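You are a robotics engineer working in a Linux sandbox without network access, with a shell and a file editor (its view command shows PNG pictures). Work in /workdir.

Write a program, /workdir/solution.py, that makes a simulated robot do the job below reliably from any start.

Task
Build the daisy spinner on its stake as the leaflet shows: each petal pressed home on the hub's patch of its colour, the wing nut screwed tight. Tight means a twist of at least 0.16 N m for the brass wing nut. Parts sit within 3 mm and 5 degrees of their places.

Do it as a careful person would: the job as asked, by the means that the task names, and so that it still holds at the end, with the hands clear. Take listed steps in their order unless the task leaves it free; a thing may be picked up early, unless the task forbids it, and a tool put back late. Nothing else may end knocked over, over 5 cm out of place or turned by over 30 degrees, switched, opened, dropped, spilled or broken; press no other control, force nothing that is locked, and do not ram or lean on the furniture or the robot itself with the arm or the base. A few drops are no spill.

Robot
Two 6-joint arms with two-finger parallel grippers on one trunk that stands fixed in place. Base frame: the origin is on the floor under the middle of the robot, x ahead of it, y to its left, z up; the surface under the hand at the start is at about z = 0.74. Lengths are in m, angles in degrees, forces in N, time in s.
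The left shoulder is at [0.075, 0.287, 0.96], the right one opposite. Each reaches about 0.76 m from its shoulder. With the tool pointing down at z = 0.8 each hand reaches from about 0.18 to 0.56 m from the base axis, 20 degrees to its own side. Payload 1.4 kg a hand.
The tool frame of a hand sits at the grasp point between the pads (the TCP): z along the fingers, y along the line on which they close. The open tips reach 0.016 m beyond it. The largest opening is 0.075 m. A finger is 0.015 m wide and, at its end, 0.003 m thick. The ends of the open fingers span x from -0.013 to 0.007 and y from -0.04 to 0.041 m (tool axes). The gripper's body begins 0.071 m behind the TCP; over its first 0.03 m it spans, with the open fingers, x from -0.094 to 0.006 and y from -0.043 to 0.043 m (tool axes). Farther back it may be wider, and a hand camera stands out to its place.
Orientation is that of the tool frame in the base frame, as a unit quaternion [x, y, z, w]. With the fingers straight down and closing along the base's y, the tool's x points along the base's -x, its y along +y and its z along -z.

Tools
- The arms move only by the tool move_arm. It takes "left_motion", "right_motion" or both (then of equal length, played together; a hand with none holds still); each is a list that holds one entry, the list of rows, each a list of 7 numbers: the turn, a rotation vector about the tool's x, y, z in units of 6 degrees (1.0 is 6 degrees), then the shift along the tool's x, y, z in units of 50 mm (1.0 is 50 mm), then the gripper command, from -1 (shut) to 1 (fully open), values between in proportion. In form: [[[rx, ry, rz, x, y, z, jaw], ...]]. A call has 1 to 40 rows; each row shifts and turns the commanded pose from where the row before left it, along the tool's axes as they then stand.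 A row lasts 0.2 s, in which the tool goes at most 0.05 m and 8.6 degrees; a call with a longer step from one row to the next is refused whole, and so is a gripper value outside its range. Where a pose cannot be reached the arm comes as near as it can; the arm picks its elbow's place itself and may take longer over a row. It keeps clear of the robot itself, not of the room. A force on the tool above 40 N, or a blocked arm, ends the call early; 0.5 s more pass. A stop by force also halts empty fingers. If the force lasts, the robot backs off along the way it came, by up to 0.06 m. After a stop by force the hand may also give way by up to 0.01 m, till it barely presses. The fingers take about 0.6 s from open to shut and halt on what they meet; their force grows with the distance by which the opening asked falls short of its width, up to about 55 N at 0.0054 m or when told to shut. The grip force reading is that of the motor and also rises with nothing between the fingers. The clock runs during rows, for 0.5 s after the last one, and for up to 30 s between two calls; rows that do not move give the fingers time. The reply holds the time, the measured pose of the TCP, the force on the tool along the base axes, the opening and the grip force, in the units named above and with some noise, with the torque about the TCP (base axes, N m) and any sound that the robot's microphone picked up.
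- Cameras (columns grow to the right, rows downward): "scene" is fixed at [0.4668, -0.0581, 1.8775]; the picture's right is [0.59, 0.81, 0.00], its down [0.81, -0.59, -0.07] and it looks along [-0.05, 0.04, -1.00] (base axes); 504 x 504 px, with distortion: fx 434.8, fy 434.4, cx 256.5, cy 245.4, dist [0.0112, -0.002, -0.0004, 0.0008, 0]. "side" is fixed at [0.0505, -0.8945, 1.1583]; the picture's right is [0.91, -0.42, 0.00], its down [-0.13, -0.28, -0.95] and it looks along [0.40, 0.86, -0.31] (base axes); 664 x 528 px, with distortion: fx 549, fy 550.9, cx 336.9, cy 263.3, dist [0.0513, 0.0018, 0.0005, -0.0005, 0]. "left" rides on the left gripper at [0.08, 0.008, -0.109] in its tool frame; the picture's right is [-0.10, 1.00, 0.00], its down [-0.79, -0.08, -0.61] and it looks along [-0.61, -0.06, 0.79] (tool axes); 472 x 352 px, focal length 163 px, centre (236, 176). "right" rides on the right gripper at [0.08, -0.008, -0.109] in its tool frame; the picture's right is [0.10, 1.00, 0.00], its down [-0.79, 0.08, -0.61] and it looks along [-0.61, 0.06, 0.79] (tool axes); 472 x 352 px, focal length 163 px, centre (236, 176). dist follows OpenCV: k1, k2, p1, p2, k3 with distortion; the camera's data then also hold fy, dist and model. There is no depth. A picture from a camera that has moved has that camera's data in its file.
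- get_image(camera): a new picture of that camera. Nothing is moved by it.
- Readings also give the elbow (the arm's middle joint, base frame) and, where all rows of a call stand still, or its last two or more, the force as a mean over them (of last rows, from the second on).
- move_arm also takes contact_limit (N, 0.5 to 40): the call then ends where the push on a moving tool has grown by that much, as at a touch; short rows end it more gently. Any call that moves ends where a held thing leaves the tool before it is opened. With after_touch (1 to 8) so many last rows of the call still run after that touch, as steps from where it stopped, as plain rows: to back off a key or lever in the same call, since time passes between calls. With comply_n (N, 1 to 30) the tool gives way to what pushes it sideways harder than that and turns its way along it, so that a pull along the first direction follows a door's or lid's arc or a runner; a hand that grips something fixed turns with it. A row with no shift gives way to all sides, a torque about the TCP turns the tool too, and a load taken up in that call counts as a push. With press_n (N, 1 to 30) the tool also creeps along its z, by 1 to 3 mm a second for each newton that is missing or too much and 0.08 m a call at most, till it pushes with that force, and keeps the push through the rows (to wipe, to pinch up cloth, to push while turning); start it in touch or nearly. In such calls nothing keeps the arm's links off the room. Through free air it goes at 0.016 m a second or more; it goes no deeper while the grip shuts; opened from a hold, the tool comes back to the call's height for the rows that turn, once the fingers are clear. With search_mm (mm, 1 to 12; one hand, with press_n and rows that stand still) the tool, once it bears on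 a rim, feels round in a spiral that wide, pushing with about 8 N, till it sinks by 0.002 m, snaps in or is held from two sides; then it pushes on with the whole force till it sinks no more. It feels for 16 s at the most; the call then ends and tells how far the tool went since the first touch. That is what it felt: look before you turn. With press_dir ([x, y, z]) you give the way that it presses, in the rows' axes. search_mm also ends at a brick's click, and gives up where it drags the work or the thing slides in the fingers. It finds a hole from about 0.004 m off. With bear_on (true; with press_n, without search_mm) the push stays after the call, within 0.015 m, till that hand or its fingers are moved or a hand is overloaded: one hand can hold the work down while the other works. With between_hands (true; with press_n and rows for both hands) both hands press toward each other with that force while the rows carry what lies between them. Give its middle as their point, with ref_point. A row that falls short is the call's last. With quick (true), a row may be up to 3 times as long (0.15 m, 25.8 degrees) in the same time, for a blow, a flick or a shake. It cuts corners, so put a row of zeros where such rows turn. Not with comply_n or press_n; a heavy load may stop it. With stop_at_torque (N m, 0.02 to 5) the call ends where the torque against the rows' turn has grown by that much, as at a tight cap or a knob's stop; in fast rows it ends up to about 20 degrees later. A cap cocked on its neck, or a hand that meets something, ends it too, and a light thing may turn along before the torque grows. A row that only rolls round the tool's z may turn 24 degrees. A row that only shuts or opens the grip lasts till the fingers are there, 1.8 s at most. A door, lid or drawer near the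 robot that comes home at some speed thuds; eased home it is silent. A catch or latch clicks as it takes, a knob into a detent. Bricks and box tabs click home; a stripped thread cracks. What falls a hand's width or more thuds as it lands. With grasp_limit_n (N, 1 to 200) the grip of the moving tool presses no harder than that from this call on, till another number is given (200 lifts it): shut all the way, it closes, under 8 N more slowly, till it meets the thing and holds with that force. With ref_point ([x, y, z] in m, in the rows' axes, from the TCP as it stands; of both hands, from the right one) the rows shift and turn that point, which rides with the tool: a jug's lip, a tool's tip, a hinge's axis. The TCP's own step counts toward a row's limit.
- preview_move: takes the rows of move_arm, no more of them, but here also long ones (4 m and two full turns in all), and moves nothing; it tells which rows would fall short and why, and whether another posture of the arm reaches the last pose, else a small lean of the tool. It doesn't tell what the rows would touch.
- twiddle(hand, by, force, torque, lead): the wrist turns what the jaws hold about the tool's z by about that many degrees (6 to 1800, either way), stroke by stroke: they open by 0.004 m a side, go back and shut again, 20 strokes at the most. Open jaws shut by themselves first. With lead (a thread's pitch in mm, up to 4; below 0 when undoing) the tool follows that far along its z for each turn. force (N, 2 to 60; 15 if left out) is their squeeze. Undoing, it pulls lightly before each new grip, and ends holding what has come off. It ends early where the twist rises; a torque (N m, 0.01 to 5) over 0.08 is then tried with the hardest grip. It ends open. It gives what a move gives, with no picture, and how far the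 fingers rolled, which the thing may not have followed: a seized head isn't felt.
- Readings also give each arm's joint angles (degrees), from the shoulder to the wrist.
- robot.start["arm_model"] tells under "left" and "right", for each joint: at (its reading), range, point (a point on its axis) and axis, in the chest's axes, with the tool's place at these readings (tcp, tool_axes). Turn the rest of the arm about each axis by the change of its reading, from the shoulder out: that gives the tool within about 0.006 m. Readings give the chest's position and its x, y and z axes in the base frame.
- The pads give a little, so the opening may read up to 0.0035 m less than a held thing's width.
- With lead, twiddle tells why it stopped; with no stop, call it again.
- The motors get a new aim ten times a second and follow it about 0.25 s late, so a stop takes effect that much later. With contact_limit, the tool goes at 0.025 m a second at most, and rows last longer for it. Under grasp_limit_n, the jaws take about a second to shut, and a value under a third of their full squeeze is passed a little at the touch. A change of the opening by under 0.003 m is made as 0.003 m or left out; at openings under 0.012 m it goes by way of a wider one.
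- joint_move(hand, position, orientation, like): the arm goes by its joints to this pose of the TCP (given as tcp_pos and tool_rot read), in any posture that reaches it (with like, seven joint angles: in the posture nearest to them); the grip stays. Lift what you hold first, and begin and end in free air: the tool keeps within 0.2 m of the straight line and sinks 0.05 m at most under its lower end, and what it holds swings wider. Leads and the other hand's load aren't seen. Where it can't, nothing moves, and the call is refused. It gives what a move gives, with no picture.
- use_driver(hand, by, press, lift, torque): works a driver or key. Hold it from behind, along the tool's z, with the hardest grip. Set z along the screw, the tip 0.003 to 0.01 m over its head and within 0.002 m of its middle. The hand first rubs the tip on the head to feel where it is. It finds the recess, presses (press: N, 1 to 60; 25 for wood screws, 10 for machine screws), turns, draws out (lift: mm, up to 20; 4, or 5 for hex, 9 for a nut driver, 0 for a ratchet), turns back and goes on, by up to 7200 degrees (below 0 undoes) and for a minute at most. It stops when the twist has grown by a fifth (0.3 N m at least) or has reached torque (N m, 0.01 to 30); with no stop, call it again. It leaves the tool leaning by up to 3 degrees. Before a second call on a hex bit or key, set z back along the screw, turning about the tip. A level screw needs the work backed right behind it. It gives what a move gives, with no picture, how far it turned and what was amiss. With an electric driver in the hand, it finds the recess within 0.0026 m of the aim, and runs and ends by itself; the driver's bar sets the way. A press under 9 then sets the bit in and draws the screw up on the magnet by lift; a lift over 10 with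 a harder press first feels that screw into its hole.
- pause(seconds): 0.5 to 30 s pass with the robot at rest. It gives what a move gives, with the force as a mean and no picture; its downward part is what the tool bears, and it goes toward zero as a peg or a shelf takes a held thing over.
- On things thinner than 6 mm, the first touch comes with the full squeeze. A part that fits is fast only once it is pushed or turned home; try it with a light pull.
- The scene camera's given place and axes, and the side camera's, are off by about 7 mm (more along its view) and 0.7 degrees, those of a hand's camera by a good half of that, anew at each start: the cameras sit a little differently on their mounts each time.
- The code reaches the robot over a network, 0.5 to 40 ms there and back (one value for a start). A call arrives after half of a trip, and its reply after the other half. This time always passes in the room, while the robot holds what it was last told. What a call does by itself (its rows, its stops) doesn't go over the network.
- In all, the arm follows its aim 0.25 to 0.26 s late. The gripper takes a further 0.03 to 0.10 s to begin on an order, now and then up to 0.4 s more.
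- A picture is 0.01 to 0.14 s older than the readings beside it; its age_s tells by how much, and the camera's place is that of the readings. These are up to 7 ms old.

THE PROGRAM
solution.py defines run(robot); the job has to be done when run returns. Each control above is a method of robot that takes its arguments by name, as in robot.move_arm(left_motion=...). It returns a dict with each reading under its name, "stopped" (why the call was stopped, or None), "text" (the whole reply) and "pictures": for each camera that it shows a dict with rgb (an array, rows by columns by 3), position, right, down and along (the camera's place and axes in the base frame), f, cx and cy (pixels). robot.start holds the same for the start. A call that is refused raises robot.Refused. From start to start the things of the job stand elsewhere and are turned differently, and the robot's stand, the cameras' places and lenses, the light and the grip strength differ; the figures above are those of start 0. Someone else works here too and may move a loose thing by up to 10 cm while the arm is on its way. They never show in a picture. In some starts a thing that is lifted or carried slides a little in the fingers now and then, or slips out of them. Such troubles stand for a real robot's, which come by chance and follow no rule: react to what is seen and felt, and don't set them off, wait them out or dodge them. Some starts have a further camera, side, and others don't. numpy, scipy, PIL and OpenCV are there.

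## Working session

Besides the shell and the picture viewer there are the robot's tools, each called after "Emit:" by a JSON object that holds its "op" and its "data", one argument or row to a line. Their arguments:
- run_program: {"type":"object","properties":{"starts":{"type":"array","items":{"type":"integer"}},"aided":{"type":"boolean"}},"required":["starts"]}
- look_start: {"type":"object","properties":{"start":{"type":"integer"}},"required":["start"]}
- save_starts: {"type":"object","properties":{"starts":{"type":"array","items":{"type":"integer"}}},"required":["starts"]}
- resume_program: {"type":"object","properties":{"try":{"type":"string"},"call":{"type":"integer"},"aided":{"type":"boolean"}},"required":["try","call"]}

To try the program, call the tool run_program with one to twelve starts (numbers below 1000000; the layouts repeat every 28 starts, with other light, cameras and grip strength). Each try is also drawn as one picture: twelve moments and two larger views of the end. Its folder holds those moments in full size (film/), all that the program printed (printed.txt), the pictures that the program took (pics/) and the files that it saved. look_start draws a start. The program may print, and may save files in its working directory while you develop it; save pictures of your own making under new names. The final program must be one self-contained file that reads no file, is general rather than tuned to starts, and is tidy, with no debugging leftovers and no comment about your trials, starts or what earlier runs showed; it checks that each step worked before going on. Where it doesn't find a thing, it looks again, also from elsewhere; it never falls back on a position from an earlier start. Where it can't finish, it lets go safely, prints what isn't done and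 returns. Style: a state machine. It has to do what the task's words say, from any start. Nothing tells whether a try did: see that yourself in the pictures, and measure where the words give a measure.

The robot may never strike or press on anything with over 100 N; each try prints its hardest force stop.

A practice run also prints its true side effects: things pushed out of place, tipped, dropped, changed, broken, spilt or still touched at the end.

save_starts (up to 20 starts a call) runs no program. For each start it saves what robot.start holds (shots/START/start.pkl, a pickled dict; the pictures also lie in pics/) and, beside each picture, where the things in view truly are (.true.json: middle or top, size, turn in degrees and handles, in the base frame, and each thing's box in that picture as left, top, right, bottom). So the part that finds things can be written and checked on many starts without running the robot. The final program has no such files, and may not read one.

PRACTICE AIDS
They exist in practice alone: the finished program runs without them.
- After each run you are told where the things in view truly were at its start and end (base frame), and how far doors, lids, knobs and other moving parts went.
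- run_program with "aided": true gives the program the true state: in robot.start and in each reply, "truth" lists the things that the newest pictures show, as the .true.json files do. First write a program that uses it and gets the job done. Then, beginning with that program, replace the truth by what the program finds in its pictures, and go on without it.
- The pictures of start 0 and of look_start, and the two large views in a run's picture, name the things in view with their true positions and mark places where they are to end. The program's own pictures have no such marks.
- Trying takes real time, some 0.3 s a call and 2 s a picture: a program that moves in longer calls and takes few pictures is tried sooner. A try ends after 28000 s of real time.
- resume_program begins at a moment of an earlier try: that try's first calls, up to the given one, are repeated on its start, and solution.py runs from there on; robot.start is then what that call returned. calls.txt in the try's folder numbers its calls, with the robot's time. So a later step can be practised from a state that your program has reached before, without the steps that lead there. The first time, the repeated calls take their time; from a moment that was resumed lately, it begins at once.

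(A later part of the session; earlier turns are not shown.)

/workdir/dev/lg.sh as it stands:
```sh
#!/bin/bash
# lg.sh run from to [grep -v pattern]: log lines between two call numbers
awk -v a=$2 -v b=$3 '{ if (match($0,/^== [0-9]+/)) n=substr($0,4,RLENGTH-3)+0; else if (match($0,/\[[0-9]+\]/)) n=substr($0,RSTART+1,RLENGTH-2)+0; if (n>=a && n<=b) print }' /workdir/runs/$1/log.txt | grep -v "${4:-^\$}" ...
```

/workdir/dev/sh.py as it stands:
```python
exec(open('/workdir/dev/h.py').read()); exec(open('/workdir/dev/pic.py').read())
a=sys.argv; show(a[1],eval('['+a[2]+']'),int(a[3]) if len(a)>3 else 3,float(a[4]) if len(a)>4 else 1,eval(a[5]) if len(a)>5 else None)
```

```bash
cd /workdir && cat src/m_job.py
```

```text
# ------------------------------------------------------- the state machine

SWEEP = ((0.27, 0.1), (0.3, 0.33), (0.5, 0.35), (0.62, 0.12))
MOST_STEPS, MOST_SETBACKS, MOST_HANDLINGS, MOST_STROKES = 600, 15, 35, 45


class Job:
    """Each state is a method that does one step, checks it and returns the next state."""

    def __init__(self, robot):
        self.robot, self.scene = robot, Scene()
        self.spinner = Spinner(self.scene)
        self.hands = Builder(robot, self.scene, self.spinner)
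        self.part, self.aside, self.over, self.plan = None, False, False, None
        self.failed, self.waiting, self.moved_aside = [], [], []
        self.setbacks, self.handlings, self.strokes = 0, 0, 0
        self.tight, self.just_searched = False, False

    def run(self):
        state = self.wake
        for _ in range(MOST_STEPS):
            state = self.step(state)
            if state is None:
                break
        for state in (self.hands.leave_nut, self.put_away, self.put_away, self.hands.lay_down, self.hands.park):
            self.step(state)
        self.report()

    def step(self, state):
        try:
            return state()
        except (Setback, self.robot.Refused, ValueError, LookupError, cv2.error) as trouble:
            print(f'{state.__name__}: {trouble}')
            self.setbacks += 1
            return self.recover if self.setbacks <= MOST_SETBACKS else None

    # getting ready

    def wake(self):
        for arm in self.hands.arms:
            arm.find_mount()
            arm.jump(parking_place(arm))
        return self.find_stake

    def find_stake(self):
        self.hands.park()
        picture = self.hands.overview()
        self.scene.find_stand([picture])
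        for pictures in self.sweep(lambda: 'stake' in self.scene.places):
            self.scene.find_stand(pictures)
        if 'stake' not in self.scene.places:
            raise Setback('the stake was not found')
        self.scene.find_table(picture)
        self.scene.survey(LOOSE, [picture])
        self.scene.find_table(picture)
        return self.calibrate

    def calibrate(self):
        for arm in self.hands.arms:
            if arm.table_colour is None:
                self.hands.use(arm)
                self.hands.calibrate()
        return self.search if self.missing() or self.setbacks else self.choose

    def sweep(self, enough):
        """Views of one part of the table after the other with the hands' cameras, till there have been enough."""
        for arm in self.hands.arms:
            for x, y in SWEEP:
                if not enough():
                    self.hands.use(arm)
                    yield self.hands.views(ring(0.05, 0, 6) + (x, y * SIDES[arm.side], TABLE), (0.26, 0.32), 2)

    def missing(self):
        return [name for name in self.spinner.loose if name not in self.scene.places]

    def search(self):
        """Looks for missing things from above, and then with each hand's camera."""
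        self.hands.park()
        self.scene.places.pop('something', None)
        picture = self.hands.overview()
        self.scene.survey(self.spinner.loose, [picture])
        self.just_searched = True
        for pictures in self.sweep(lambda: not self.missing()):
            self.scene.survey(self.missing(), pictures)
        self.scene.find_table(picture)
        if self.spinner.due in self.missing():
            raise Setback(f'the {self.spinner.due} was not found')
        return self.choose

    # deciding

    def choose(self):
        due = self.spinner.due
        if due is None:
            return None if self.tight else self.run_nut
        if due not in self.scene.places:
            return self.search
        if due in PATCHES and abs(self.spinner.turn_needed(due)) > 8 * DEG:
            return self.turn_hub
        self.part, self.aside, self.waiting = due, False, []
        if due == 'hub':
            for name in sorted((name for name in ORDER[1:] if name in self.scene.places), key=self.distance):
                if self.moved_aside.count(name) < 3 and self.under_rotor(name):
                    self.part, self.aside = name, True
                    break
        return self.study

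    def middle(self, name):
        return apply(self.scene.places[name], SHAPES[name].middle)

    def distance(self, name):
        """How far a part is from the nearer arm."""
        return min(arm.distance(self.middle(name)) for arm in self.hands.arms)

    def under_rotor(self, name):
        """Whether a part could no longer be picked up once the parts before it are built in."""
        T, places = self.scene.places[name], self.scene.without(*ORDER)
        if np.linalg.norm(self.middle(name) - self.spinner.axle(0)) > 0.28:
            return False
        rotor = {'hub': self.spinner.hub_for(name)} if name == ORDER[1] else {'rotor': places['stake']}
        if Relief(rotor).depths(T[None], cloud_of(name), ((4, -10),))[0, 0] > 0:
            return True
        return not Route(name, overturned(name, T), self.hands.arms, {**places, **rotor}).can_take(T)

    def route(self, *without):
        fence = self.scene.off_table.copy()
        for name in self.waiting:
            if name in self.scene.places:
                fence |= np.linalg.norm(CELL_PLACES - self.middle(name)[:2], axis=2) < 0.1
        return Route(self.part, self.over, self.hands.arms, self.scene.without(self.part, *without), fence,
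                     self.spinner.goals(self.part), self.spinner.outlook(self.part), self.failed)

    def study(self):
        """Looks closely at the chosen part and at what lies around it."""
        name, hands, T = self.part, self.hands, self.scene.places[self.part]
        middle = self.middle(name)
        hands.use(min(hands.arms, key=lambda arm: arm.distance(middle) - 0.07 * (arm is hands.arm)))
        pictures = hands.views(apply(T, cloud_of(name)[::len(cloud_of(name)) // 12]), (0.19, 0.23, 0.28), 2, [name])
        self.scene.update(name, pictures, thorough=True)
        if name not in self.scene.places:
            return self.search
        if np.linalg.norm(self.middle(name) - middle) > 0.04:
            return self.choose
        near = {other: self.scene.places[other] for other in self.scene.near(name, middle, 0.14) if other in self.spinner.loose}
        self.scene.survey(near, pictures)
        if not self.just_searched and any(other not in self.scene.places for other in near):
            return self.search
        self.scene.places.update({**near, **self.scene.places})
        self.just_searched = False
        return self.decide

    def best_step(self, *without):
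        """The cost, the state and the plan of the best way to take or slide the part, were some things not there."""
        T, route = self.scene.places[self.part], self.route(*without)
        if any(covers(self.part, other, self.scene.places) for other in without):
            T = route.landed(T, np.eye(4)[None])[0]
        cost, *plan = route.best_take(T, self.aside)
        if cost > 3 * REGRIP:
            sliding, arm, tools, by, grip = route.best_slide(T)
            if np.isfinite(sliding):
                sliding += REGRIP + min(route.best_take(route.landed(T, by[None])[0], self.aside)[0], 15 * REGRIP)
                if sliding < cost:
                    return sliding, self.slide, (arm, tools, by, grip)
        return cost, self.take, plan

    def decide(self):
        """Plans to take or slide the part, or first to clear away another that hinders this."""
        name = self.part
        self.over = overturned(name, self.scene.places[name])
        self.handlings += 1
        if self.handlings > MOST_HANDLINGS:
            print(f'the {self.spinner.due} could not be brought to the spinner')
            return None
        near = [other for other in self.scene.near(name, self.middle(name), 0.14) if other in ORDER and other in self.spinner.loose
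                and other not in self.waiting and self.moved_aside.count(other) < 5]
        near.sort(key=lambda other: np.linalg.norm(self.middle(other) - self.middle(name)))
        hindrance = next((other for other in near if covers(other, name, self.scene.places)), None)
        if hindrance is None:
            cost, state, self.plan = self.best_step()
            if cost > 4.5 * REGRIP and near and self.best_step(*near)[0] < cost - 2.5 * REGRIP:
                hindrance = next((other for other in near[:3] if self.best_step(other)[0] < cost - 2.5 * REGRIP), near[0])
            elif np.isfinite(cost):
                return state
            else:
                raise Setback(f'there is no way to get hold of the {name}')
        self.waiting.append(name)
        self.part, self.aside = hindrance, True
        return self.study

    # moving parts

    def slide(self):
        arm, tools, by, grip = self.plan
        self.failed.append((arm, tools[0]))
        self.hands.use(arm)
        self.hands.slide(self.part, tools, by, grip)
        return self.study

    def take(self):
        arm, grip, stance = self.plan
        self.failed.append((arm, stance @ grip.pose))
        self.hands.use(arm)
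        self.scene.ribs[self.part] = SLIGHT if self.over else -SLIGHT
        self.hands.take(self.part, grip, stance)
        self.failed.pop()
        return self.carry

    def carry(self):
        """Goes on to build the held part in, or sets it down where it can be taken better."""
        hands, route = self.hands, self.route()
        grip = replace(hands.grip, pose=inv(hands.held), width=max(hands.grip.width, hands.arm.width))
        try:
            drop, rest = route.best_put(hands.arm, grip, self.aside or not hands.square)
        except Setback:
            grip, hands.held = hands.grip, inv(hands.grip.pose)
            drop, rest = route.best_put(hands.arm, grip, True)
        self.failed.append((hands.arm, drop @ grip.pose))
        if rest is None:
            self.plan = drop[:3, :3]
            return self.build_petal if self.part in PATCHES else self.build_on_axle
        done = hands.set_down(drop, rest)
        self.failed.pop()
        if not done:
            return self.carry
        if self.over and not overturned(self.part, rest):
            self.scene.ribs[self.part] = -SLIGHT
        self.moved_aside.append(self.part)
        return self.search if 'something' in self.scene.places else self.choose

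    # building

    def built(self, seat):
        self.spinner.built.append(self.part)
        self.setbacks, self.handlings, self.failed = 0, 0, []
        print(f'the {self.part} is on')
        self.hands.let_go(seat)

    def build_on_axle(self):
        hands = self.hands
        self.built(hands.start_nut(self.plan) if self.part == 'nut' else hands.thread_on(self.plan))
        if self.part != 'nut':
            self.spinner.track([hands.arm.look()])
        return self.choose

    def turn_hub(self):
        """Turns the hub, by a good quarter turn at most, toward where the next petal is best put on."""
        def needed():
            return self.spinner.turn_needed(self.spinner.due)

        hands, failed = self.hands, list(self.failed)
        strokes = {arm: hands.pushing_strokes(arm, np.clip(needed(), -1.7, 1.7), failed) for arm in hands.arms}
        arm = min(strokes, key=lambda arm: strokes[arm][0] + 2 * (arm is not hands.arm))
        self.failed.append((arm, strokes[arm][1][0]))
        hands.use(arm)
        arm.opening = 0.0
        hands.look_at_spinner()
        before = needed()
        if abs(before) > 8 * DEG:
            hands.turn_hub(np.clip(before, -1.7, 1.7), failed)
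        if abs(needed()) < max(8 * DEG, abs(before) - 10 * DEG):
            self.failed.pop()
        return self.choose

    def build_petal(self):
        hands, snaps = self.hands, self.hands.arm.snaps
        try:
            hands.press_petal(hands.seat_petal(), snaps)
        finally:
            if hands.arm.snaps > snaps:
                self.built(hands.seat())
        if hands.part is not None:
            self.scene.ribs[self.part] = 1.2
            raise Setback(f'the {self.part} petal did not snap home; it may be upside down')
        self.spinner.track([hands.arm.look()])
        return self.choose

    def run_nut(self):
        """Runs the nut down its thread by one stroke, with the arm and the pitch that allow the longest strokes."""
        hands = self.hands
        if hands.nut_pitch is None:
            options = [(0.5 * pitch - min(high - low, 195 * DEG) + 3 * DEG * repeats(arm, hands.at_nut(high, pitch), self.failed),
                        arm, pitch, low, high) for arm in hands.arms for pitch, (low, high) in hands.yaw_ranges(arm).items()]
            self.plan = min(options, key=lambda option: option[0])[1:]
        self.strokes += 1
        if self.strokes > MOST_STROKES:
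            print('the nut does not come home')
            return None
        arm, pitch, low, high = self.plan
        self.failed.append((arm, hands.at_nut(high, pitch)))
        hands.use(arm)
        resisted = hands.run_nut(pitch, low, high)
        self.failed.pop()
        return self.tighten if resisted else self.run_nut

    def tighten(self):
        hands = self.hands
        hands.see_nut()
        options = hands.tightening_grips(self.failed)
        if options:
            _, arm, pitch, yaw, low = min(options, key=lambda option: option[0])
            self.failed.append((arm, hands.at_nut(yaw, pitch)))
            if arm is not hands.arm:
                hands.leave_nut()
                hands.use(arm)
            self.tight = hands.tighten_nut(pitch, yaw, low) > TIGHT_TWIST
            self.failed.pop()
        hands.leave_nut()
        return self.choose

    # troubles, and the end

    def recover(self):
        """Gets the hand free and goes on from what is known."""
        hands = self.hands
        if 'stake' not in self.scene.places:
            return self.find_stake
        if hands.arm is not None:
            hands.leave_nut()
            if hands.part is not None:
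                hands.arm.wait(2.0)
            if not hands.holding():
                hands.part = None
            if hands.part is None and hands.arm.opening == 0 and hands.arm.width > 0.004:
                hands.arm.grip(hands.arm.width + 0.008)
            hands.get_clear()
        if hands.part is not None:
            self.aside = True
            return self.carry
        if hands.nut_missed >= 3 and 'nut' in self.spinner.built:
            self.spinner.built.remove('nut')
            del self.scene.places['nut']
        return self.calibrate

    def put_away(self):
        """Sets down what is still held at the end."""
        if self.hands.holding():
            self.aside = True
            self.hands.get_clear()
            self.carry()

    def report(self):
        missing = [name for name in ORDER if name not in self.spinner.built]
        if missing:
            print('not done: not built in are', ', '.join(missing))
        elif not self.tight:
            print('not done: the wing nut is not tight')
        else:
            print('the daisy spinner is built')


def run(robot):
    Job(robot).run()
```

```bash
cd /workdir && W=190 dev/lg.sh 068_start213 796 1045 "x^"; cat runs/068_start213/ck/pics.txt | awk '$1>=600 && $1<=840' | tr '\n' ';' | cut -c1-2500
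```

```text
== 796 t992 cpu141 choose nut left
== 796 t992 cpu141 run_nut nut left
 [799] track True -> 0.6373 [15.4 2.2 -2.3 573.5 82.5 778.9]
[799] run_nut: the nut was not seen on the axle
== 799 t996 cpu142 recover nut left
== 799 t996 cpu142 calibrate nut left
== 799 t996 cpu142 search nut left
 [802] update first rack -> 0.8922 [-92.3 0. 0. 537.8 -154.5 740. ]
 [802] update second rack -> 0.8778 [86.7 0. 0. 483.2 377.9 740. ]
== 802 t1001 cpu142 choose nut None
== 802 t1001 cpu142 run_nut nut None
 [805] track True -> 0.6223 [15.8 1.8 -3.2 574.9 83.3 778.4]
 [805] see_nut -> 0.3438 [-59.9 0. 0. 575.4 85.5 826. ]
 [808] track False -> 0.6091 [15.7 1.5 -3.7 573.8 82.7 778.9]
 [808] see_nut -> 0.3155 [-6.3 0. 0. 574.1 85.1 826.5]
 [810] track False -> 0.6263 [15.9 1.2 -4.1 573.3 83.3 778.9]
 [810] see_nut -> 0.4256 [43.2 0. 0. 573.3 86. 826.5]
 [811] settle x1 miss [0.6 -0.7 1.2] F[-1. -0. 0.]
 [812] grip 0 25 -> None w4.5
 ! [813] stopped in row 12 (left hand): the held thing left the tool; the commanded pose is now the measured one None []
 [814] grip 0.075 -> None w74.9
 [814] release_nut 0.09976 -> 1.157 
== 814 t1022 cpu143 tighten nut left
 [815] track False -> 0.7209 [16. 1.6 -4. 571.8 82.5 779.8]
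[815] tighten: the nut was not seen on the axle
== 815 t1022 cpu143 recover nut left
 [816] grip 0.075 -> None w74.9
== 817 t1024 cpu143 calibrate nut left
== 817 t1024 cpu143 search nut left
 [820] update first rack -> 0.8948 [-92.3 0. 0. 537.8 -154.6 740. ]
 [820] update second rack -> 0.8782 [86.7 0. 0. 483.2 377.9 740. ]
== 820 t1030 cpu143 choose nut None
== 820 t1030 cpu143 run_nut nut None
 [823] track True -> 0.7891 [14.8 1.5 -2.8 572.9 84.5 779. ]
[823] run_nut: the nut was not seen on the axle
== 823 t1035 cpu144 recover nut left
== 823 t1035 cpu144 calibrate nut left
== 823 t1035 cpu144 search nut left
 [826] update first rack -> 0.8933 [-92.3 0. 0. 537.8 -154.5 740. ]
 [826] update second rack -> 0.8793 [86.7 0. 0. 483.2 377.8 740. ]
== 826 t1040 cpu144 choose nut None
== 826 t1040 cpu144 run_nut nut None
 [829] track True -> 0.8128 [15. 1.2 -2.9 573.3 83.8 778.9]
[829] run_nut: the nut was not seen on the axle
== 829 t1046 cpu145 recover nut left
== 829 t1046 cpu145 calibrate nut left
== 829 t1046 cpu145 search nut left
 [832] update first rack -> 0.8912 [-92.3 0. 0. 537.8 -154.4 740. ]
 [832] update second rack -> 0.8747 [86.6 0. 0. 483.2 377.8 740. ]
 [832] update nut -> 0.812 [168. 15. 90. 658. 149.5 748.4]
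== 832 t1051 cpu146 choose nut None
== 832 t1051 cpu146 study nut None
 [838] update nut -> 0.8277 [166. 19.7 90. 662.1 145.8 749.2]
== 838 t1061 cpu146 decide nut left
 [838] best_take [166. 19.7 90. 662.1 145.8 749.2] False -> (inf,None,None,None) 
 [838] best_slide [166. 19.7 90. 662.1 145.8 749.2] -> (23.19,left,.,[0. 0. 0. -17.3 -10. 0. ],None) 
 [838] best_take [166. 19.7 90. 644.8 135.8 749.2] False -> (inf,None,None,None) 
== 838 t1061 cpu148 slide nut left
 [841] sight nut [166. 19.7 90. 662.1 145.8 749.2] -> [167.7 17.4 91.1 659.8 144.9 750.1] 
 [843] sight nut [167.7 17.4 91.1 659.8 144.9 750.1] -> [166.9 16. 90.9 658.1 146. 751.1] 
 [844] down miss [3.1 -0.3 6.1] F[-4. 0. 1.]
== 846 t1075 cpu148 study nut left
 [852] update nut -> 0.7987 [161.6 13.1 90. 656.9 145.9 748.4]
== 852 t1082 cpu149 decide nut left
 [852] best_take [161.6 13.1 90. 656.9 145.9 748.4] False -> (inf,None,None,None) 
 [852] best_slide [161.6 13.1 90. 656.9 145.9 748.4] -> (30.34,left,.,[0. 0. 0. -26. -15. 0.],None) 
 [852] best_take [161.6 13.1 90. 631. 130.9 748.4] False -> (inf,None,None,None) 
== 852 t1082 cpu151 slide nut left
 [855] sight nut [161.6 13.1 90. 656.9 145.9 748.4] -> [161.5 15.1 89.9 655.9 145.4 750.3] 
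 [857] sight nut [161.5 15.1 89.9 655.9 145.4 750.3] -> [161.4 16.1 90. 655.8 144.5 750.4] 
 [858] down miss [1.7 0.6 6.3] F[-3. 1. 2.]
== 860 t1096 cpu151 study nut left
 [866] update nut -> 0.7051 [148.8 13.3 90. 648.8 144.1 748.4]
== 866 t1104 cpu151 decide nut left
 [866] best_take [148.8 13.3 90. 648.8 144.1 748.4] False -> (inf,None,None,None) 
 [866] best_slide [148.8 13.3 90. 648.8 144.1 748.4] -> (34.75,left,.,[0. 0. 0. -19.3 -5.2 0. ],None) 
 [866] best_take [148.8 13.3 90. 629.5 138.9 748.4] False -> (inf,None,None,None) 
== 866 t1104 cpu153 slide nut left
 [869] sight nut [148.8 13.3 90. 648.8 144.1 748.4] -> [148.4 15.5 88.5 650. 142.9 749.9] 
 [871] sight nut [148.4 15.5 88.5 650. 142.9 749.9] -> [147.6 16. 92. 649.5 141.2 750.3] 
 [872] down miss [2.6 -0.5 5.9] F[-6. 1. 3.]
== 874 t1117 cpu153 study nut left
 [880] update nut -> 0.852 [143.5 13. 90. 646.8 144.2 748.4]
== 880 t1125 cpu153 decide nut left
 [880] best_take [143.5 13. 90. 646.8 144.2 748.4] False -> (inf,None,None,None) 
 [880] best_slide [143.5 13. 90. 646.8 144.2 748.4] -> (36.89,left,.,[0. 0. 0. -20. 0. 0.],None) 
 [880] best_take [143.5 13. 90. 626.8 144.2 748.4] False -> (inf,None,None,None) 
== 880 t1125 cpu155 slide nut left
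 [883] sight nut [143.5 13. 90. 646.8 144.2 748.4] -> [144.4 12.3 89.7 649.4 138.4 750.1] 
 [885] sight nut [144.4 12.3 89.7 649.4 138.4 750.1] -> [142.3 15.2 90.3 648.5 139.8 749.7] 
 [886] down miss [2.4 -1.1 6.3] F[-1. 0. 1.]
== 888 t1138 cpu155 study nut left
 [894] update nut -> 0.8446 [132.5 15.4 90. 645.1 143.7 748.4]
== 894 t1146 cpu156 decide nut left
 [894] best_take [132.5 15.4 90. 645.1 143.7 748.4] False -> (inf,None,None,None) 
 [894] best_slide [132.5 15.4 90. 645.1 143.7 748.4] -> (42.43,left,.,[0. 0. 0. -20. 0. 0.],None) 
 [894] best_take [132.5 15.4 90. 625.1 143.7 748.4] False -> (inf,None,None,None) 
== 894 t1146 cpu157 slide nut left
 [897] sight nut [132.5 15.4 90. 645.1 143.7 748.4] -> [133.9 15.3 90.4 643.5 140.8 750.2] 
 [899] sight nut [133.9 15.3 90.4 643.5 140.8 750.2] -> [132.2 15.8 90.4 642.4 142.3 750.8] 
 [900] down miss [3.8 -1.3 6.4] F[-3. 1. 2.]
== 902 t1160 cpu157 study nut left
 [908] update nut -> 0.8344 [134. 15.9 90. 642.7 143.9 748.4]
== 908 t1168 cpu158 decide nut left
 [908] best_take [134. 15.9 90. 642.7 143.9 748.4] False -> (inf,None,None,None) 
 [908] best_slide [134. 15.9 90. 642.7 143.9 748.4] -> (50.48,left,.,[0. 0. 0. -20. 0. 0.],None) 
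 [908] best_take [134. 15.9 90. 622.7 143.9 748.4] False -> (inf,None,None,None) 
== 908 t1168 cpu159 slide nut left
 [911] sight nut [134. 15.9 90. 642.7 143.9 748.4] -> [133. 15.4 89.5 644.1 141.2 749.8] 
 [913] sight nut [133. 15.4 89.5 644.1 141.2 749.8] -> [132.5 15.5 90.5 642.3 142.7 751.4] 
 [914] down miss [1.8 -0.8 6.1] F[0. 1. 5.]
== 916 t1181 cpu160 study nut left
 [922] update nut -> 0.8484 [131.6 13.8 90. 646.4 143.5 748.4]
== 922 t1189 cpu160 decide nut left
 [922] best_take [131.6 13.8 90. 646.4 143.5 748.4] False -> (inf,None,None,None) 
 [922] best_slide [131.6 13.8 90. 646.4 143.5 748.4] -> (58.36,left,.,[0. 0. 0. -20. 0. 0.],None) 
 [922] best_take [131.6 13.8 90. 626.4 143.5 748.4] False -> (inf,None,None,None) 
== 922 t1189 cpu162 slide nut left
[925] slide: the nut is not where it was
== 925 t1195 cpu162 recover nut left
== 926 t1196 cpu162 calibrate nut left
== 926 t1196 cpu162 search nut left
 [929] update first rack -> 0.8931 [-92.4 0. 0. 537.8 -154.5 740. ]
 [929] update second rack -> 0.8781 [86.7 0. 0. 483.2 377.8 740. ]
 [929] update nut -> 0.8409 [132.6 14.9 90. 641.5 145.8 748.4]
== 929 t1202 cpu162 choose nut None
== 929 t1202 cpu162 study nut None
 [935] update nut -> 0.8438 [132.3 15.9 90. 644.1 142.8 748.4]
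== 935 t1211 cpu162 decide nut left
 [935] best_take [132.3 15.9 90. 644.1 142.8 748.4] False -> (inf,None,None,None) 
 [935] best_slide [132.3 15.9 90. 644.1 142.8 748.4] -> (55.98,left,.,[0. 0. 0. -19.3 5.2 0. ],None) 
 [935] best_take [132.3 15.9 90. 624.8 147.9 748.4] False -> (inf,None,None,None) 
== 935 t1211 cpu164 slide nut left
 [938] sight nut [132.3 15.9 90. 644.1 142.8 748.4] -> [133.7 15.5 88.7 644.6 140.7 749.5] 
 [940] sight nut [133.7 15.5 88.7 644.6 140.7 749.5] -> [132.1 16.3 90.2 642.4 142.2 750.9] 
 [941] down miss [2.9 -0.2 6.3] F[-2. -0. 2.]
== 943 t1224 cpu164 study nut left
 [949] update nut -> 0.8549 [131.6 14.7 90. 634.4 146.6 748.4]
== 949 t1232 cpu165 decide nut left
 [949] best_take [131.6 14.7 90. 634.4 146.6 748.4] False -> (inf,None,None,None) 
 [949] best_slide [131.6 14.7 90. 634.4 146.6 748.4] -> (inf,left,.,[0. 0. 0. 0. 0. 0.],None) 
[949] decide: there is no way to get hold of the nut
== 949 t1232 cpu166 recover nut left
== 949 t1232 cpu166 calibrate nut left
== 949 t1232 cpu166 search nut left
 [952] update first rack -> 0.8939 [-92.3 0. 0. 537.8 -154.5 740. ]
 [952] update second rack -> 0.8751 [86.6 0. 0. 483.2 377.7 740. ]
 [952] update nut -> 0.809 [132.2 9.6 90. 630.5 148.5 748.4]
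== 952 t1239 cpu167 choose nut None
== 952 t1239 cpu167 study nut None
 [958] update nut -> 0.7119 [131.2 10.1 90. 632.8 145.7 748.4]
== 958 t1250 cpu167 decide nut left
 [958] best_take [131.2 10.1 90. 632.8 145.7 748.4] False -> (inf,None,None,None) 
 [958] best_slide [131.2 10.1 90. 632.8 145.7 748.4] -> (inf,left,.,[0. 0. 0. 0. 0. 0.],None) 
[958] decide: there is no way to get hold of the nut
== 958 t1250 cpu169 recover nut left
== 958 t1250 cpu169 calibrate nut left
== 958 t1250 cpu169 search nut left
 [961] update first rack -> 0.8936 [-92.3 0. 0. 537.8 -154.5 740. ]
 [961] update second rack -> 0.8749 [86.7 0. 0. 483.2 377.8 740. ]
 [961] update nut -> 0.8084 [132.3 8.6 90. 630.6 148.4 748.4]
== 961 t1256 cpu169 choose nut None
== 961 t1256 cpu169 study nut None
 [967] update nut -> 0.7607 [131.6 10.8 90. 633.1 145.2 748.4]
== 967 t1267 cpu170 decide nut left
 [967] best_take [131.6 10.8 90. 633.1 145.2 748.4] False -> (inf,None,None,None) 
 [967] best_slide [131.6 10.8 90. 633.1 145.2 748.4] -> (inf,left,.,[0. 0. 0. 0. 0. 0.],None) 
[967] decide: there is no way to get hold of the nut
== 967 t1267 cpu171 recover nut left
== 967 t1267 cpu171 calibrate nut left
== 967 t1267 cpu171 search nut left
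 [970] update first rack -> 0.8915 [-92.2 0. 0. 537.8 -154.6 740. ]
 [970] update second rack -> 0.8775 [86.7 0. 0. 483.2 377.8 740. ]
 [970] update nut -> 0.8062 [132.3 8.8 90. 630.6 148.5 748.4]
== 970 t1274 cpu171 choose nut None
== 970 t1274 cpu171 study nut None
 [976] update nut -> 0.7599 [130.5 13.5 90. 632.9 145.7 748.4]
== 976 t1284 cpu172 decide nut left
 [976] best_take [130.5 13.5 90. 632.9 145.7 748.4] False -> (inf,None,None,None) 
 [976] best_slide [130.5 13.5 90. 632.9 145.7 748.4] -> (inf,left,.,[0. 0. 0. 0. 0. 0.],None) 
[976] decide: there is no way to get hold of the nut
== 976 t1284 cpu173 recover nut left
== 976 t1284 cpu173 calibrate nut left
== 976 t1284 cpu173 search nut left
 [979] update first rack -> 0.8937 [-92.3 0. 0. 537.8 -154.5 740. ]
 [979] update second rack -> 0.8804 [86.7 0. 0. 483.2 377.9 740. ]
 [979] update nut -> 0.8086 [132.4 9.7 90. 630.6 148.4 748.4]
== 979 t1291 cpu173 choose nut None
== 979 t1291 cpu173 study nut None
 [985] update nut -> 0.8074 [130.3 13.3 90. 631.7 146.9 748.4]
== 985 t1302 cpu173 decide nut left
 [985] best_take [130.3 13.3 90. 631.7 146.9 748.4] False -> (inf,None,None,None) 
 [985] best_slide [130.3 13.3 90. 631.7 146.9 748.4] -> (inf,left,.,[0. 0. 0. 0. 0. 0.],None) 
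[985] decide: there is no way to get hold of the nut
== 985 t1302 cpu175 recover nut left
== 985 t1302 cpu175 calibrate nut left
== 985 t1302 cpu175 search nut left
 [988] update first rack -> 0.8943 [-92.3 0. 0. 537.8 -154.7 740. ]
 [988] update second rack -> 0.8783 [86.7 0. 0. 483.2 377.7 740. ]
 [988] update nut -> 0.8084 [132.4 8.9 90. 630.6 148.4 748.3]
== 988 t1308 cpu175 choose nut None
== 988 t1308 cpu175 study nut None
 [994] update nut -> 0.7467 [130.1 11.8 90. 632.4 146.4 748.4]
== 994 t1319 cpu176 decide nut left
 [994] best_take [130.1 11.8 90. 632.4 146.4 748.4] False -> (inf,None,None,None) 
 [994] best_slide [130.1 11.8 90. 632.4 146.4 748.4] -> (inf,left,.,[0. 0. 0. 0. 0. 0.],None) 
[994] decide: there is no way to get hold of the nut
== 994 t1319 cpu177 recover nut left
== 994 t1319 cpu177 calibrate nut left
== 994 t1319 cpu177 search nut left
 [997] update first rack -> 0.8934 [-92.3 0. 0. 537.8 -154.5 740. ]
 [997] update second rack -> 0.8772 [86.7 0. 0. 483.2 377.8 740. ]
 [997] update nut -> 0.8114 [132.3 9.4 90. 630.6 148.4 748.4]
== 997 t1325 cpu177 choose nut None
== 997 t1325 cpu177 study nut None
 [1003] update nut -> 0.7467 [130.1 10.9 90. 632.8 145.8 748.4]
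== 1003 t1336 cpu178 decide nut left
 [1003] best_take [130.1 10.9 90. 632.8 145.8 748.4] False -> (inf,None,None,None) 
 [1003] best_slide [130.1 10.9 90. 632.8 145.8 748.4] -> (inf,left,.,[0. 0. 0. 0. 0. 0.],None) 
[1003] decide: there is no way to get hold of the nut
== 1003 t1336 cpu180 recover nut left
== 1003 t1336 cpu180 calibrate nut left
== 1003 t1336 cpu180 search nut left
 [1006] update first rack -> 0.8937 [-92.3 0. 0. 537.8 -154.6 740. ]
 [1006] update second rack -> 0.8755 [86.6 0. 0. 483.2 377.8 740. ]
 [1006] update nut -> 0.8096 [132.5 8.4 90. 630.6 148.4 748.4]
== 1006 t1344 cpu180 choose nut None
== 1006 t1344 cpu180 study nut None
 [1012] update nut -> 0.7736 [130.3 13. 90. 632.4 146.3 748.4]
== 1012 t1354 cpu180 decide nut left
 [1012] best_take [130.3 13. 90. 632.4 146.3 748.4] False -> (inf,None,None,None) 
 [1012] best_slide [130.3 13. 90. 632.4 146.3 748.4] -> (inf,left,.,[0. 0. 0. 0. 0. 0.],None) 
[1012] decide: there is no way to get hold of the nut
== 1012 t1354 cpu182 recover nut left
== 1012 t1354 cpu182 calibrate nut left
== 1012 t1354 cpu182 search nut left
 [1015] update first rack -> 0.8944 [-92.3 0. 0. 537.8 -154.6 740. ]
 [1015] update second rack -> 0.8774 [86.7 0. 0. 483.2 377.8 740. ]
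 [1015] update nut -> 0.8115 [132.2 8.9 90. 630.6 148.5 748.3]
== 1015 t1361 cpu182 choose nut None
== 1015 t1361 cpu182 study nut None
 [1021] update nut -> 0.7264 [131.4 10.2 90. 633.2 145.9 748.4]
== 1021 t1372 cpu183 decide nut left
 [1021] best_take [131.4 10.2 90. 633.2 145.9 748.4] False -> (inf,None,None,None) 
 [1021] best_slide [131.4 10.2 90. 633.2 145.9 748.4] -> (inf,left,.,[0. 0. 0. 0. 0. 0.],None) 
[1021] decide: there is no way to get hold of the nut
== 1021 t1372 cpu185 recover nut left
== 1021 t1372 cpu185 calibrate nut left
== 1021 t1372 cpu185 search nut left
 [1024] update first rack -> 0.8922 [-92.3 0. 0. 537.8 -154.5 740. ]
 [1024] update second rack -> 0.8757 [86.7 0. 0. 483.2 377.7 740. ]
 [1024] update nut -> 0.8145 [132.5 8.1 90. 630.6 148.4 748.4]
== 1024 t1379 cpu185 choose nut None
== 1024 t1379 cpu185 study nut None
 [1030] update nut -> 0.713 [130.1 9. 90. 631.8 146.3 748.3]
== 1030 t1390 cpu186 decide nut left
 [1030] best_take [130.1 9. 90. 631.8 146.3 748.3] False -> (inf,None,None,None) 
 [1030] best_slide [130.1 9. 90. 631.8 146.3 748.3] -> (inf,left,.,[0. 0. 0. 0. 0. 0.],None) 
[1030] decide: there is no way to get hold of the nut
== 1030 t1390 cpu187 recover nut left
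== 1030 t1390 cpu187 calibrate nut left
== 1030 t1390 cpu187 search nut left
 [1033] update first rack -> 0.8929 [-92.3 0. 0. 537.8 -154.6 740. ]
 [1033] update second rack -> 0.8801 [86.7 0. 0. 483.2 377.9 740. ]
 [1033] update nut -> 0.8086 [132.6 7.9 90. 630.7 148.4 748.4]
== 1033 t1397 cpu188 choose nut None
== 1033 t1397 cpu188 study nut None
 [1039] update nut -> 0.7755 [130.5 13.3 90. 632.7 146.8 748.4]
== 1039 t1407 cpu188 decide nut left
 [1039] best_take [130.5 13.3 90. 632.7 146.8 748.4] False -> (inf,None,None,None) 
 [1039] best_slide [130.5 13.3 90. 632.7 146.8 748.4] -> (inf,left,.,[0. 0. 0. 0. 0. 0.],None) 
[1039] decide: there is no way to get hold of the nut
== 1039 t1407 cpu189 leave_nut nut left
== 1039 t1407 cpu189 put_away nut left
== 1039 t1407 cpu189 put_away nut left
== 1039 t1407 cpu189 lay_down nut left
== 1039 t1407 cpu189 park nut left
[1041] not done: not built in are nut
SUM y -1/2/0/0 o -1/-2/0/0 r -0/-1/-1/-1 p -0/0/0/-1 b -1/-4/-2/-3 g 0/0/1/0 nutz -82
601 0.06980 0.598769 0.306980 0.739756 0.440040 0.799854 -0.276865 -0.532521 0.343452 0.041339 0.910554 -0.411317 0.817800 0.000000 0.000000 0.000000 1.000000;604 0.05470 0.594127 0.311486 0.741613 0.438500 0.803652 -0.268859 -0.530904 0.341906 0.034020 0.911423 -0.410062 0.864058 0.000000 0.000000 0.000000 1.000000;607 0.05470 0.583874 0.332441 0.740658 0.432209 0.810644 -0.288340 -0.509624 0.108843 0.044141 0.897966 -0.437845 0.932524 0.000000 0.000000 0.000000 1.000000;610 0.05470 0.581264 0.333538 0.742216 0.492170 0.812412 -0.289473 -0.506154 0.206678 0.046030 0.897194 -0.439231 0.932741 0.000000 0.000000 0.000000 1.000000;627 0.06140 0.582674 0.338556 0.738831 0.465156 0.811278 -0.296170 -0.504094 0.155448 0.048155 0.893120 -0.447234 0.929175 0.000000 0.000000 0.000000 1.000000;630 0.06140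 0.812127 0.457480 0.362162 0.297265 0.583479 -0.635433 -0.505745 0.041051 -0.001239 0.622043 -0.782982 0.931542 0.000000 0.000000 0.000000 1.000000;633 0.06140 0.569323 -0.537538 -0.622032 0.399898 -0.784493 -0.581482 -0.215521 -0.004535 -0.245850 0.610681 -0.752746 0.924906 0.000000 0.000000 0.000000 1.000000;638 0.05820 -0.041667 -0.882781 -0.467932 0.372315 -0.998966 0.045324 0.003447 0.008188 0.018165 0.467592 -0.883758 0.924100 0.000000 0.000000 0.000000 1.000000;640 0.05820 -0.025477 -0.883142 -0.468414 0.375346 -0.999370 0.034087 -0.009912 0.004080 0.024721 0.467866 -0.883453 0.894374 0.000000 0.000000 0.000000 1.000000;642 0.05820 -0.035650 -0.883664 -0.466763 0.376065 -0.999128 0.041679 -0.002594 0.001526 0.021746 0.466263 -0.884379 0.874706 0.000000 0.000000 0.000000 1.000000;645 0.04480 -0.049625 -0.884455 -0.463979 0.376581 -0.998426 0.056084 -0.000122 -0.001748 0.026130 0.463243 -0.885846 0.924775 0.000000 0.000000 0.000000 1.000000;648 0.04480 -0.883472 -0.060558 0.464554 0.354973 0.463923 0.024951 0.885524 -0.156734 -0.065217 0.997853 0.006051 0.814184 0.000000 0.000000 0.000000 1.000000;655 0.05380 -0.716720 -0.654324 -0.241192 0.414859 -0.647394 0.495740 0.578898 -0.097503 -0.259219 0.571054 -0.778912 0.924939 0.000000 0.000000 0.000000 1.000000;658 0.05380 -0.813540 -0.258142 0.521071 0.316692 0.409351 0.382208 0.828462 -0.152122 -0.413018 0.887288 -0.205271 0.851183 0.000000 0.000000 0.000000 1.000000;663 0.03140 0.648712 0.343276 0.679217 0.314214 0.760225 -0.333460 -0.557551 0.040271 0.035098 0.878047 -0.477286 0.877428 0.000000 0.000000 0.000000 1.000000;669 0.05380 -0.959452 -0.276727 0.053604 0.459724 -0.154218 0.674542 0.721949 -0.077514 -0
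```

```bash
cd /workdir && cat src/k_hands.py && cat src/j_spinner.py
```

```text
# ------------------------------------------------------ handling the parts

# How far a held part may be from where it is expected: turns about the tool's axes (degrees), then shifts (mm).
HOLDS = {'petal': (2, 4, 2, 2, 0.7, 2), 'hub': (2, 3, 3, 1.5, 0.7, 2), 'centre': (2, 3, 3, 1.5, 0.7, 1.5),
         'nut': (2, 4, 4, 1.5, 0.7, 1.2)}
# Places around an aim that are tried in turn, in mm along and across the hand.
TRIES = np.array([(0, 0), (1, 0), (-1, 0), (0, 1), (0, -1), (1.4, 1.4), (-1.4, -1.4), (1.4, -1.4), (-1.4, 1.4),
                  (2.6, 0), (-2.6, 0), (0, 2.6), (0, -2.6)])


def nudged(tool, before, after):
    """A tool's pose that is moved along with a part, but not tilted."""
    change, tips = after @ inv(before), apply(tool, TIP * Z)
    return shift(*apply(change, tips)) @ turn(Z, rotvec(change[:3, :3])[2]) @ shift(*-tips) @ tool


def beside(tool, along, across):
    """A tool's pose shifted level, by some mm along and across the hand."""
    side = unit(tool[:3, 1] * (1, 1, 0))
    return shift(*(along * np.cross(Z, side) + across * side) * MM) @ tool


class Hands(Body):
    """What the working hand does with loose parts."""

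    def __init__(self, robot, scene):
        super().__init__(robot, scene)
        self.grip, self.square = None, False

    def sight(self, name, T, pictures):
        """Where a part lies that the hand is coming down on."""
        shape, fronts, planned = SHAPES[name], self.scene.fronts(name, T), self.scene.places[name]
        reaches = (4, *FINE)
        if len(pictures) == 1:
            T, reaches = (search(shape, [T], pictures[0], 0.015, fronts) or [(0, T)])[0][1], COARSE[2:] + FINE
        known = leeway(4, 5, 8, 3 if name == 'nut' else 6, shift(*shape.middle) @ pose(planned[:3, :3].T))
        T = fit(shape, T, pictures, known, reaches, fronts, shift(z=0.001) @ planned)[0]
        if self.scene.likeness(name, T, pictures)[0] < SEEN or gap(T, planned)[0] > 0.02:
            raise Setback(f'the {name} is not where it was')
        return T

    def approach(self, name, tool, opening):
        """Brings the hand just over a planned pose on a part. Returns where the part is seen, and the pictures."""
        arm, planned = self.arm, self.scene.places[name]
        arm.opening = opening
        self.go(shift(z=HOVER) @ tool)
        pictures = [arm.look()]
        T = self.sight(name, planned, pictures)
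        arm.move(shift(z=0.02) @ nudged(tool, planned, T), 0.06)
        pictures.append(arm.look())
        return self.sight(name, T, pictures), pictures

    def take(self, name, grip, stance):
        arm, planned, tool = self.arm, self.scene.places[name], stance @ grip.pose
        T, pictures = self.approach(name, tool, grip.opening)
        flat = name == 'nut' and planned[2, 2] < 0.7
        deeper = 0.004 * flat + 0.4 * grip.opening * abs(tool[2, 1])
        for _ in range(3):
            aim = nudged(tool, planned, T)
            arm.move(shift(z=-deeper) @ aim, 0.025, free=False)
            pictures = [pictures[-1], arm.look()]
            T = self.sight(name, T, pictures)
            short = np.linalg.norm(apply(arm.pose, TIP * Z) - apply(aim, TIP * Z))
            if gap(nudged(tool, planned, T), aim)[0] < 0.002 and short < 0.004:
                break
        if short > 0.005 + 0.002 * flat:
            raise Setback(f'the fingers did not get down beside the {name}')
        lay = inv(arm.pose) @ T
        off = (apply(lay @ grip.pose, TIP * Z) - TIP * Z) * (1, 0, 1)
        arm.grip(0, grip.force)
        if not 0.6 * grip.width < arm.width < grip.opening - 0.003:
            arm.grip(grip.opening)
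            raise Setback(f'the fingers missed the {name}')
        self.part, self.grip, self.held = name, grip, shift(*off) @ inv(grip.pose)
        del self.scene.places[name]
        self.rise()
        guesses = [] if self.fits() else [between(self.held, lay, part) for part in (0.5, 1)]
        if guesses and name in PATCHES:
            guesses += [self.held @ about(BAR, rot(X * roll * DEG)) for roll in (-38, 38, -90, 90)]
        self.check_hold(arm.look(), guesses)

    def holding(self):
        return self.part is not None and self.arm.width > 1 * MM

    def fits(self):
        """Whether the fingers stand as far apart as they should in this grip."""
        return abs(self.arm.width - self.grip.width) < (1.2 if self.part in PATCHES else 3) * MM

    def held_at(self):
        return self.arm.pose @ self.held

    def carried(self):
        """The held part as something that hides other things."""
        return [(SHAPES[self.part], self.held_at())]

    def check_hold(self, picture, guesses=()):
        """Measures how the part sits in the fingers, and notes whether that is well enough to build it in."""
        if not self.holding():
            raise Setback(f'the {self.part} has slipped out of the fingers')
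        shape, tool = SHAPES[self.part], self.arm.pose
        spread = np.array(HOLDS[kind_of(self.part)]) * np.repeat([DEG, MM], 3)

        def option(held, sliding, reaches):
            twisting = 1 if self.fits() else sliding
            known = firmness_in(inv(held) @ shift(z=TIP), spread * (twisting, sliding, twisting, sliding, 1, sliding))
            T = fit(shape, tool @ held, [picture], known, reaches)[0]
            return likeness(shape, T, picture)[0] - 0.01 * sliding, inv(tool) @ T

        options = [option(self.held, 1, (4, *FINE))]
        if options[0][0] < WELL_SEEN or guesses:
            slid = [about(TIP * Z, rot(Y * pitch * DEG)) @ self.held for pitch in (0, -15, 15, -35, 35)]
            options += [option(held, 4, COARSE + FINE) for held in (*guesses, *slid)]
        score, held = max(options, key=lambda option: option[0])
        if score > 0.3:
            self.held = held
        self.square = score > 0.3 and self.fits()
        return score

    def check_square(self, picture):
        self.check_hold(picture)
        if not self.square:
            raise Setback(f'the {self.part} does not sit right in the fingers')

    def let_go(self, place):
        """Opens the fingers just enough, and takes them up and away from the part."""
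        self.scene.places[self.part], self.part = place, None
        self.arm.grip(max(self.grip.release, self.arm.width + 0.006))
        self.rise()

    def set_down(self, drop, rest):
        """Sets the held part down, unless it has slid or something has come to lie at that place."""
        arm, held = self.arm, self.held
        self.go(shift(z=HOVER) @ drop @ inv(held))
        picture = arm.look()
        self.check_hold(picture)
        if gap(held, self.held)[1] > 8 * DEG:
            return False
        tool = drop @ inv(self.held)
        fingers = apply(tool, hand_clouds(round(self.grip.release / MM))[0])
        points = np.vstack([apply(rest, cloud_of(self.part)), fingers[fingers[:, 2] < TABLE + 0.025]])
        points = np.unique(np.round(points[:, :2] / 0.004), axis=0) * 0.004
        if not self.scene.bare(np.column_stack([points, np.full(len(points), TABLE + 0.002)]), picture, self.carried()):
            return False
        arm.move(shift(z=0.012) @ tool, 0.06)
        arm.move(shift(z=-0.003) @ tool, 0.02, free=False)
        self.let_go(rest)
        return True

    def lay_down(self):
        """Lowers what is still held onto whatever lies under it, and lets go."""
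        if self.holding():
            arm = self.arm
            arm.move(shift(z=self.relief().dips(apply(arm.pose, self.load())).max()) @ arm.pose, 0.03, free=False)
            self.let_go(self.held_at())

    def slide(self, name, tools, by, grip):
        """Sets the fingertips down on the table beside a part, and pushes it along or draws it by its blade."""
        arm, planned = self.arm, self.scene.places[name]
        tools = [backed(tools[0]), *tools, backed(tools[-1])] if grip else [*tools, between(*tools[-2:], 1.5), tools[-1]]
        T = self.approach(name, tools[0], grip.opening if grip else 0.0)[0]
        tips = apply(tools[1 if grip else 0], TIP * Z)
        tools = shift(*(apply(T @ inv(planned), tips) - tips)[:2]) @ np.array(tools)

        def glide(poses, height):
            poses = shift(z=height) @ poses
            arm.follow([q for start, end in zip(poses, poses[1:]) for q in arm.line(end, 0.03, start)], free=False)

        sinking = 0.005 if grip or apply(tools[0], hand_clouds(0)[0])[:, 2].min() < TABLE + BOARD else 0.0
        arm.move(shift(z=-sinking) @ tools[0], 0.025, free=False)
        if arm.pose[2, 3] > tools[0][2, 3] + 0.005:
            raise Setback(f'the fingertips did not get down beside the {name}')
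        self.scene.places[name] = at_rest(name, by @ planned)
        if grip:
            glide(np.array([tools[0], between(*tools[:2], 1.15)]), -0.008)
            arm.grip(0, grip.force)
            glide(tools[1:-1], 0.003)
            arm.grip(grip.opening)
        glide(tools[-2:] if grip else tools, -sinking)
        self.rise()
# -------------------------------------------------------------- the spinner

ORDER = ('hub', 'yellow', 'orange', 'red', 'purple', 'blue', 'green', 'centre', 'nut')
# Heights over the table: the parts' undersides as they are put on, the axle's shoulder, its end, and the tight nut's foot.
LEVELS = {'hub': 0.036, 'centre': 0.060, 'nut': 0.0837}
SHOULDER, AXLE_END, NUT_HOME = 0.076, 0.089, 0.076
THREAD_PITCH = 0.00125


def mounting(name):
    """A built part's pose in the hub's frame."""
    if name in PATCHES:
        return turn(Z, PATCHES[name] * DEG) @ shift(0.0291, 0, 0.0118)
    return shift(z=LEVELS[name] - LEVELS['hub'])


@functools.lru_cache(2)
def rotor_shape(names):
    shape = Shape()
    for name in names:
        shape.add(SHAPES[name], mounting(name))
    return shape.done(3)


class Spinner:
    """The stake and what has been built on it."""

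    def __init__(self, scene):
        self.scene, self.places, self.built = scene, scene.places, []

    @property
    def due(self):
        return next((name for name in ORDER if name not in self.built), None)

    @property
    def loose(self):
        return [name for name in LOOSE if name not in self.built]

    @property
    def rotor(self):
        return tuple(name for name in self.built if name != 'nut')

    def axle(self, level):
        """The point of the axle at a height, as it was last seen."""
        if not self.built:
            return apply(self.places['stake'], level * Z)
        name = 'centre' if 'centre' in self.built else 'hub'
        return apply(self.places[name], 0.012 * Z) + (level - LEVELS[name] - 0.012) * Z

    def hub_for(self, colour):
        """The hub's pose with a colour's patch over the shaft, where the stake can bear a push."""
        yaw = heading(self.places['stake'][:3, 0]) + (180 - PATCHES[colour]) * DEG
        return pose(rot(Z * yaw), self.axle(LEVELS['hub']))

    def turn_needed(self, colour):
        return wrap(heading(self.hub_for(colour)[:3, 0]) - heading(self.places['hub'][:3, 0]))

    def goals(self, name):
        """The poses in which a part may be built in, each with a cost."""
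        if name in PATCHES:
            return [((self.places['hub'] if name == self.due else self.hub_for(name)) @ mounting(name), 0.0)]
        first = self.hub_for(ORDER[1]) @ mounting(name)
        return [(first @ turn(Z, yaw * DEG), 2.0 * (name == 'hub' and yaw > 0)) for yaw in range(0, 360, 15)]

    def outlook(self, name):
        """The fixed things and the spinner, as they will be when a part is due."""
        places = self.scene.without(*self.loose)
        if name in ('centre', 'nut') and name != self.due:
            places['rotor'] = shift(z=-0.008) @ places['stake']
        elif name != self.due:
            places['hub'] = self.hub_for(name)
        return places

    def put_hub(self, T):
        for name in self.rotor:
            self.places[name] = T @ mounting(name)

    def spin_seen(self, picture, fronts):
        """How far the hub has turned from its last pose, by where its colours show."""
        yaws, scores = np.radians(np.arange(-180, 180, 3)), 0
        turns = np.array([self.places['hub'] @ turn(Z, yaw) for yaw in yaws])
        for colour in PATCHES:
            along = [(x, y, 0.008) for x in (15, 30, 55, 75, 95) for y in (-3, 3)] if colour in self.built else \
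                [(x, y, 0.0) for x in (-10, 0, 10) for y in (-5, 5)]
            points = apply(mounting(colour), np.array(along) * (MM, MM, 1))
            points = (points @ turns[:, :3, :3].transpose(0, 2, 1) + turns[:, None, :3, 3]).reshape(-1, 3)
            shares = sample(picture.share(colour), picture.project(points)[None])[0]
            scores = scores + np.where(picture.shows(points, fronts), shares, 0.3).reshape(len(yaws), -1).mean(1)
        return yaws[np.argmax(ndimage.gaussian_filter1d(scores, 1.5, mode='wrap') - 0.05 * abs(yaws))]

    def track_stake(self, pictures):
        """Fits the cradle to some pictures, and then the stake that lies loose in it."""
        T = self.places['stake']
        T = (search(SHAPES[STAND], [T], pictures[0], 0.015) or [(0, T)])[0][1]
        T = fit(SHAPES[STAND], T, pictures, leeway(1, 2, 6, 4), COARSE)[0]
        cradle = fit(SHAPES['cradle'], T, pictures, leeway(1, 2, 6, 4), FINE, [(SHAPES['stake'], T)])[0]
        score = np.mean([likeness(SHAPES['cradle'], cradle, picture, [(SHAPES['stake'], cradle)])[0] for picture in pictures])
        if score < 0.3:
            raise Setback('the cradle was not seen where it should be')
        self.places['cradle'] = cradle
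        self.places['stake'] = fit(SHAPES['stake'], cradle, pictures, leeway(0.3, 0.5, 2, 0.3), (FINE[0], *FINE),
                                   [(SHAPES['cradle'], cradle)])[0]
        return score

    def track(self, pictures, fronts=(), anew=True):
        """Fits the stake, or what is built on it, to some pictures."""
        if not self.built:
            return self.track_stake(pictures)
        fronts, name, T = list(fronts), 'centre' if 'centre' in self.built else 'hub', self.places['hub']
        if anew:
            shape, T = rotor_shape(self.rotor), T @ turn(Z, self.spin_seen(pictures[0], fronts))
            T = (search(shape, [T], pictures[0], 0.02, fronts) or [(0, T)])[0][1]
            T = fit(shape, frame(Z, T[:3, 0], T[:3, 3]), pictures, leeway(1.5, 5, 8, 3), COARSE[1:], fronts)[0]
        hiding = fronts + [(SHAPES[other], T @ mounting(other)) for other in self.rotor if other != name]
        known = leeway(1.5, 3, 3, 2.5) if anew else leeway(1, 2, 2, 1)
        T = fit(SHAPES[name], T @ mounting(name), pictures, known, (FINE[0], *FINE), hiding)[0]
        score = np.mean([likeness(SHAPES[name], T, picture, hiding)[0] for picture in pictures])
        if score < 0.4 and not anew:
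            return self.track(pictures, fronts)
        if score < 0.3:
            raise Setback(f'the {name} was not seen where it should be')
        self.put_hub(T @ inv(mounting(name)))
        return score
```

```bash
cd /workdir && python3 dev/sh.py 068_start213 627,687,690,766,769,799,805,815,829 3 1.3 && cp view/a.png view/b.png
```

```text
(no output)
```

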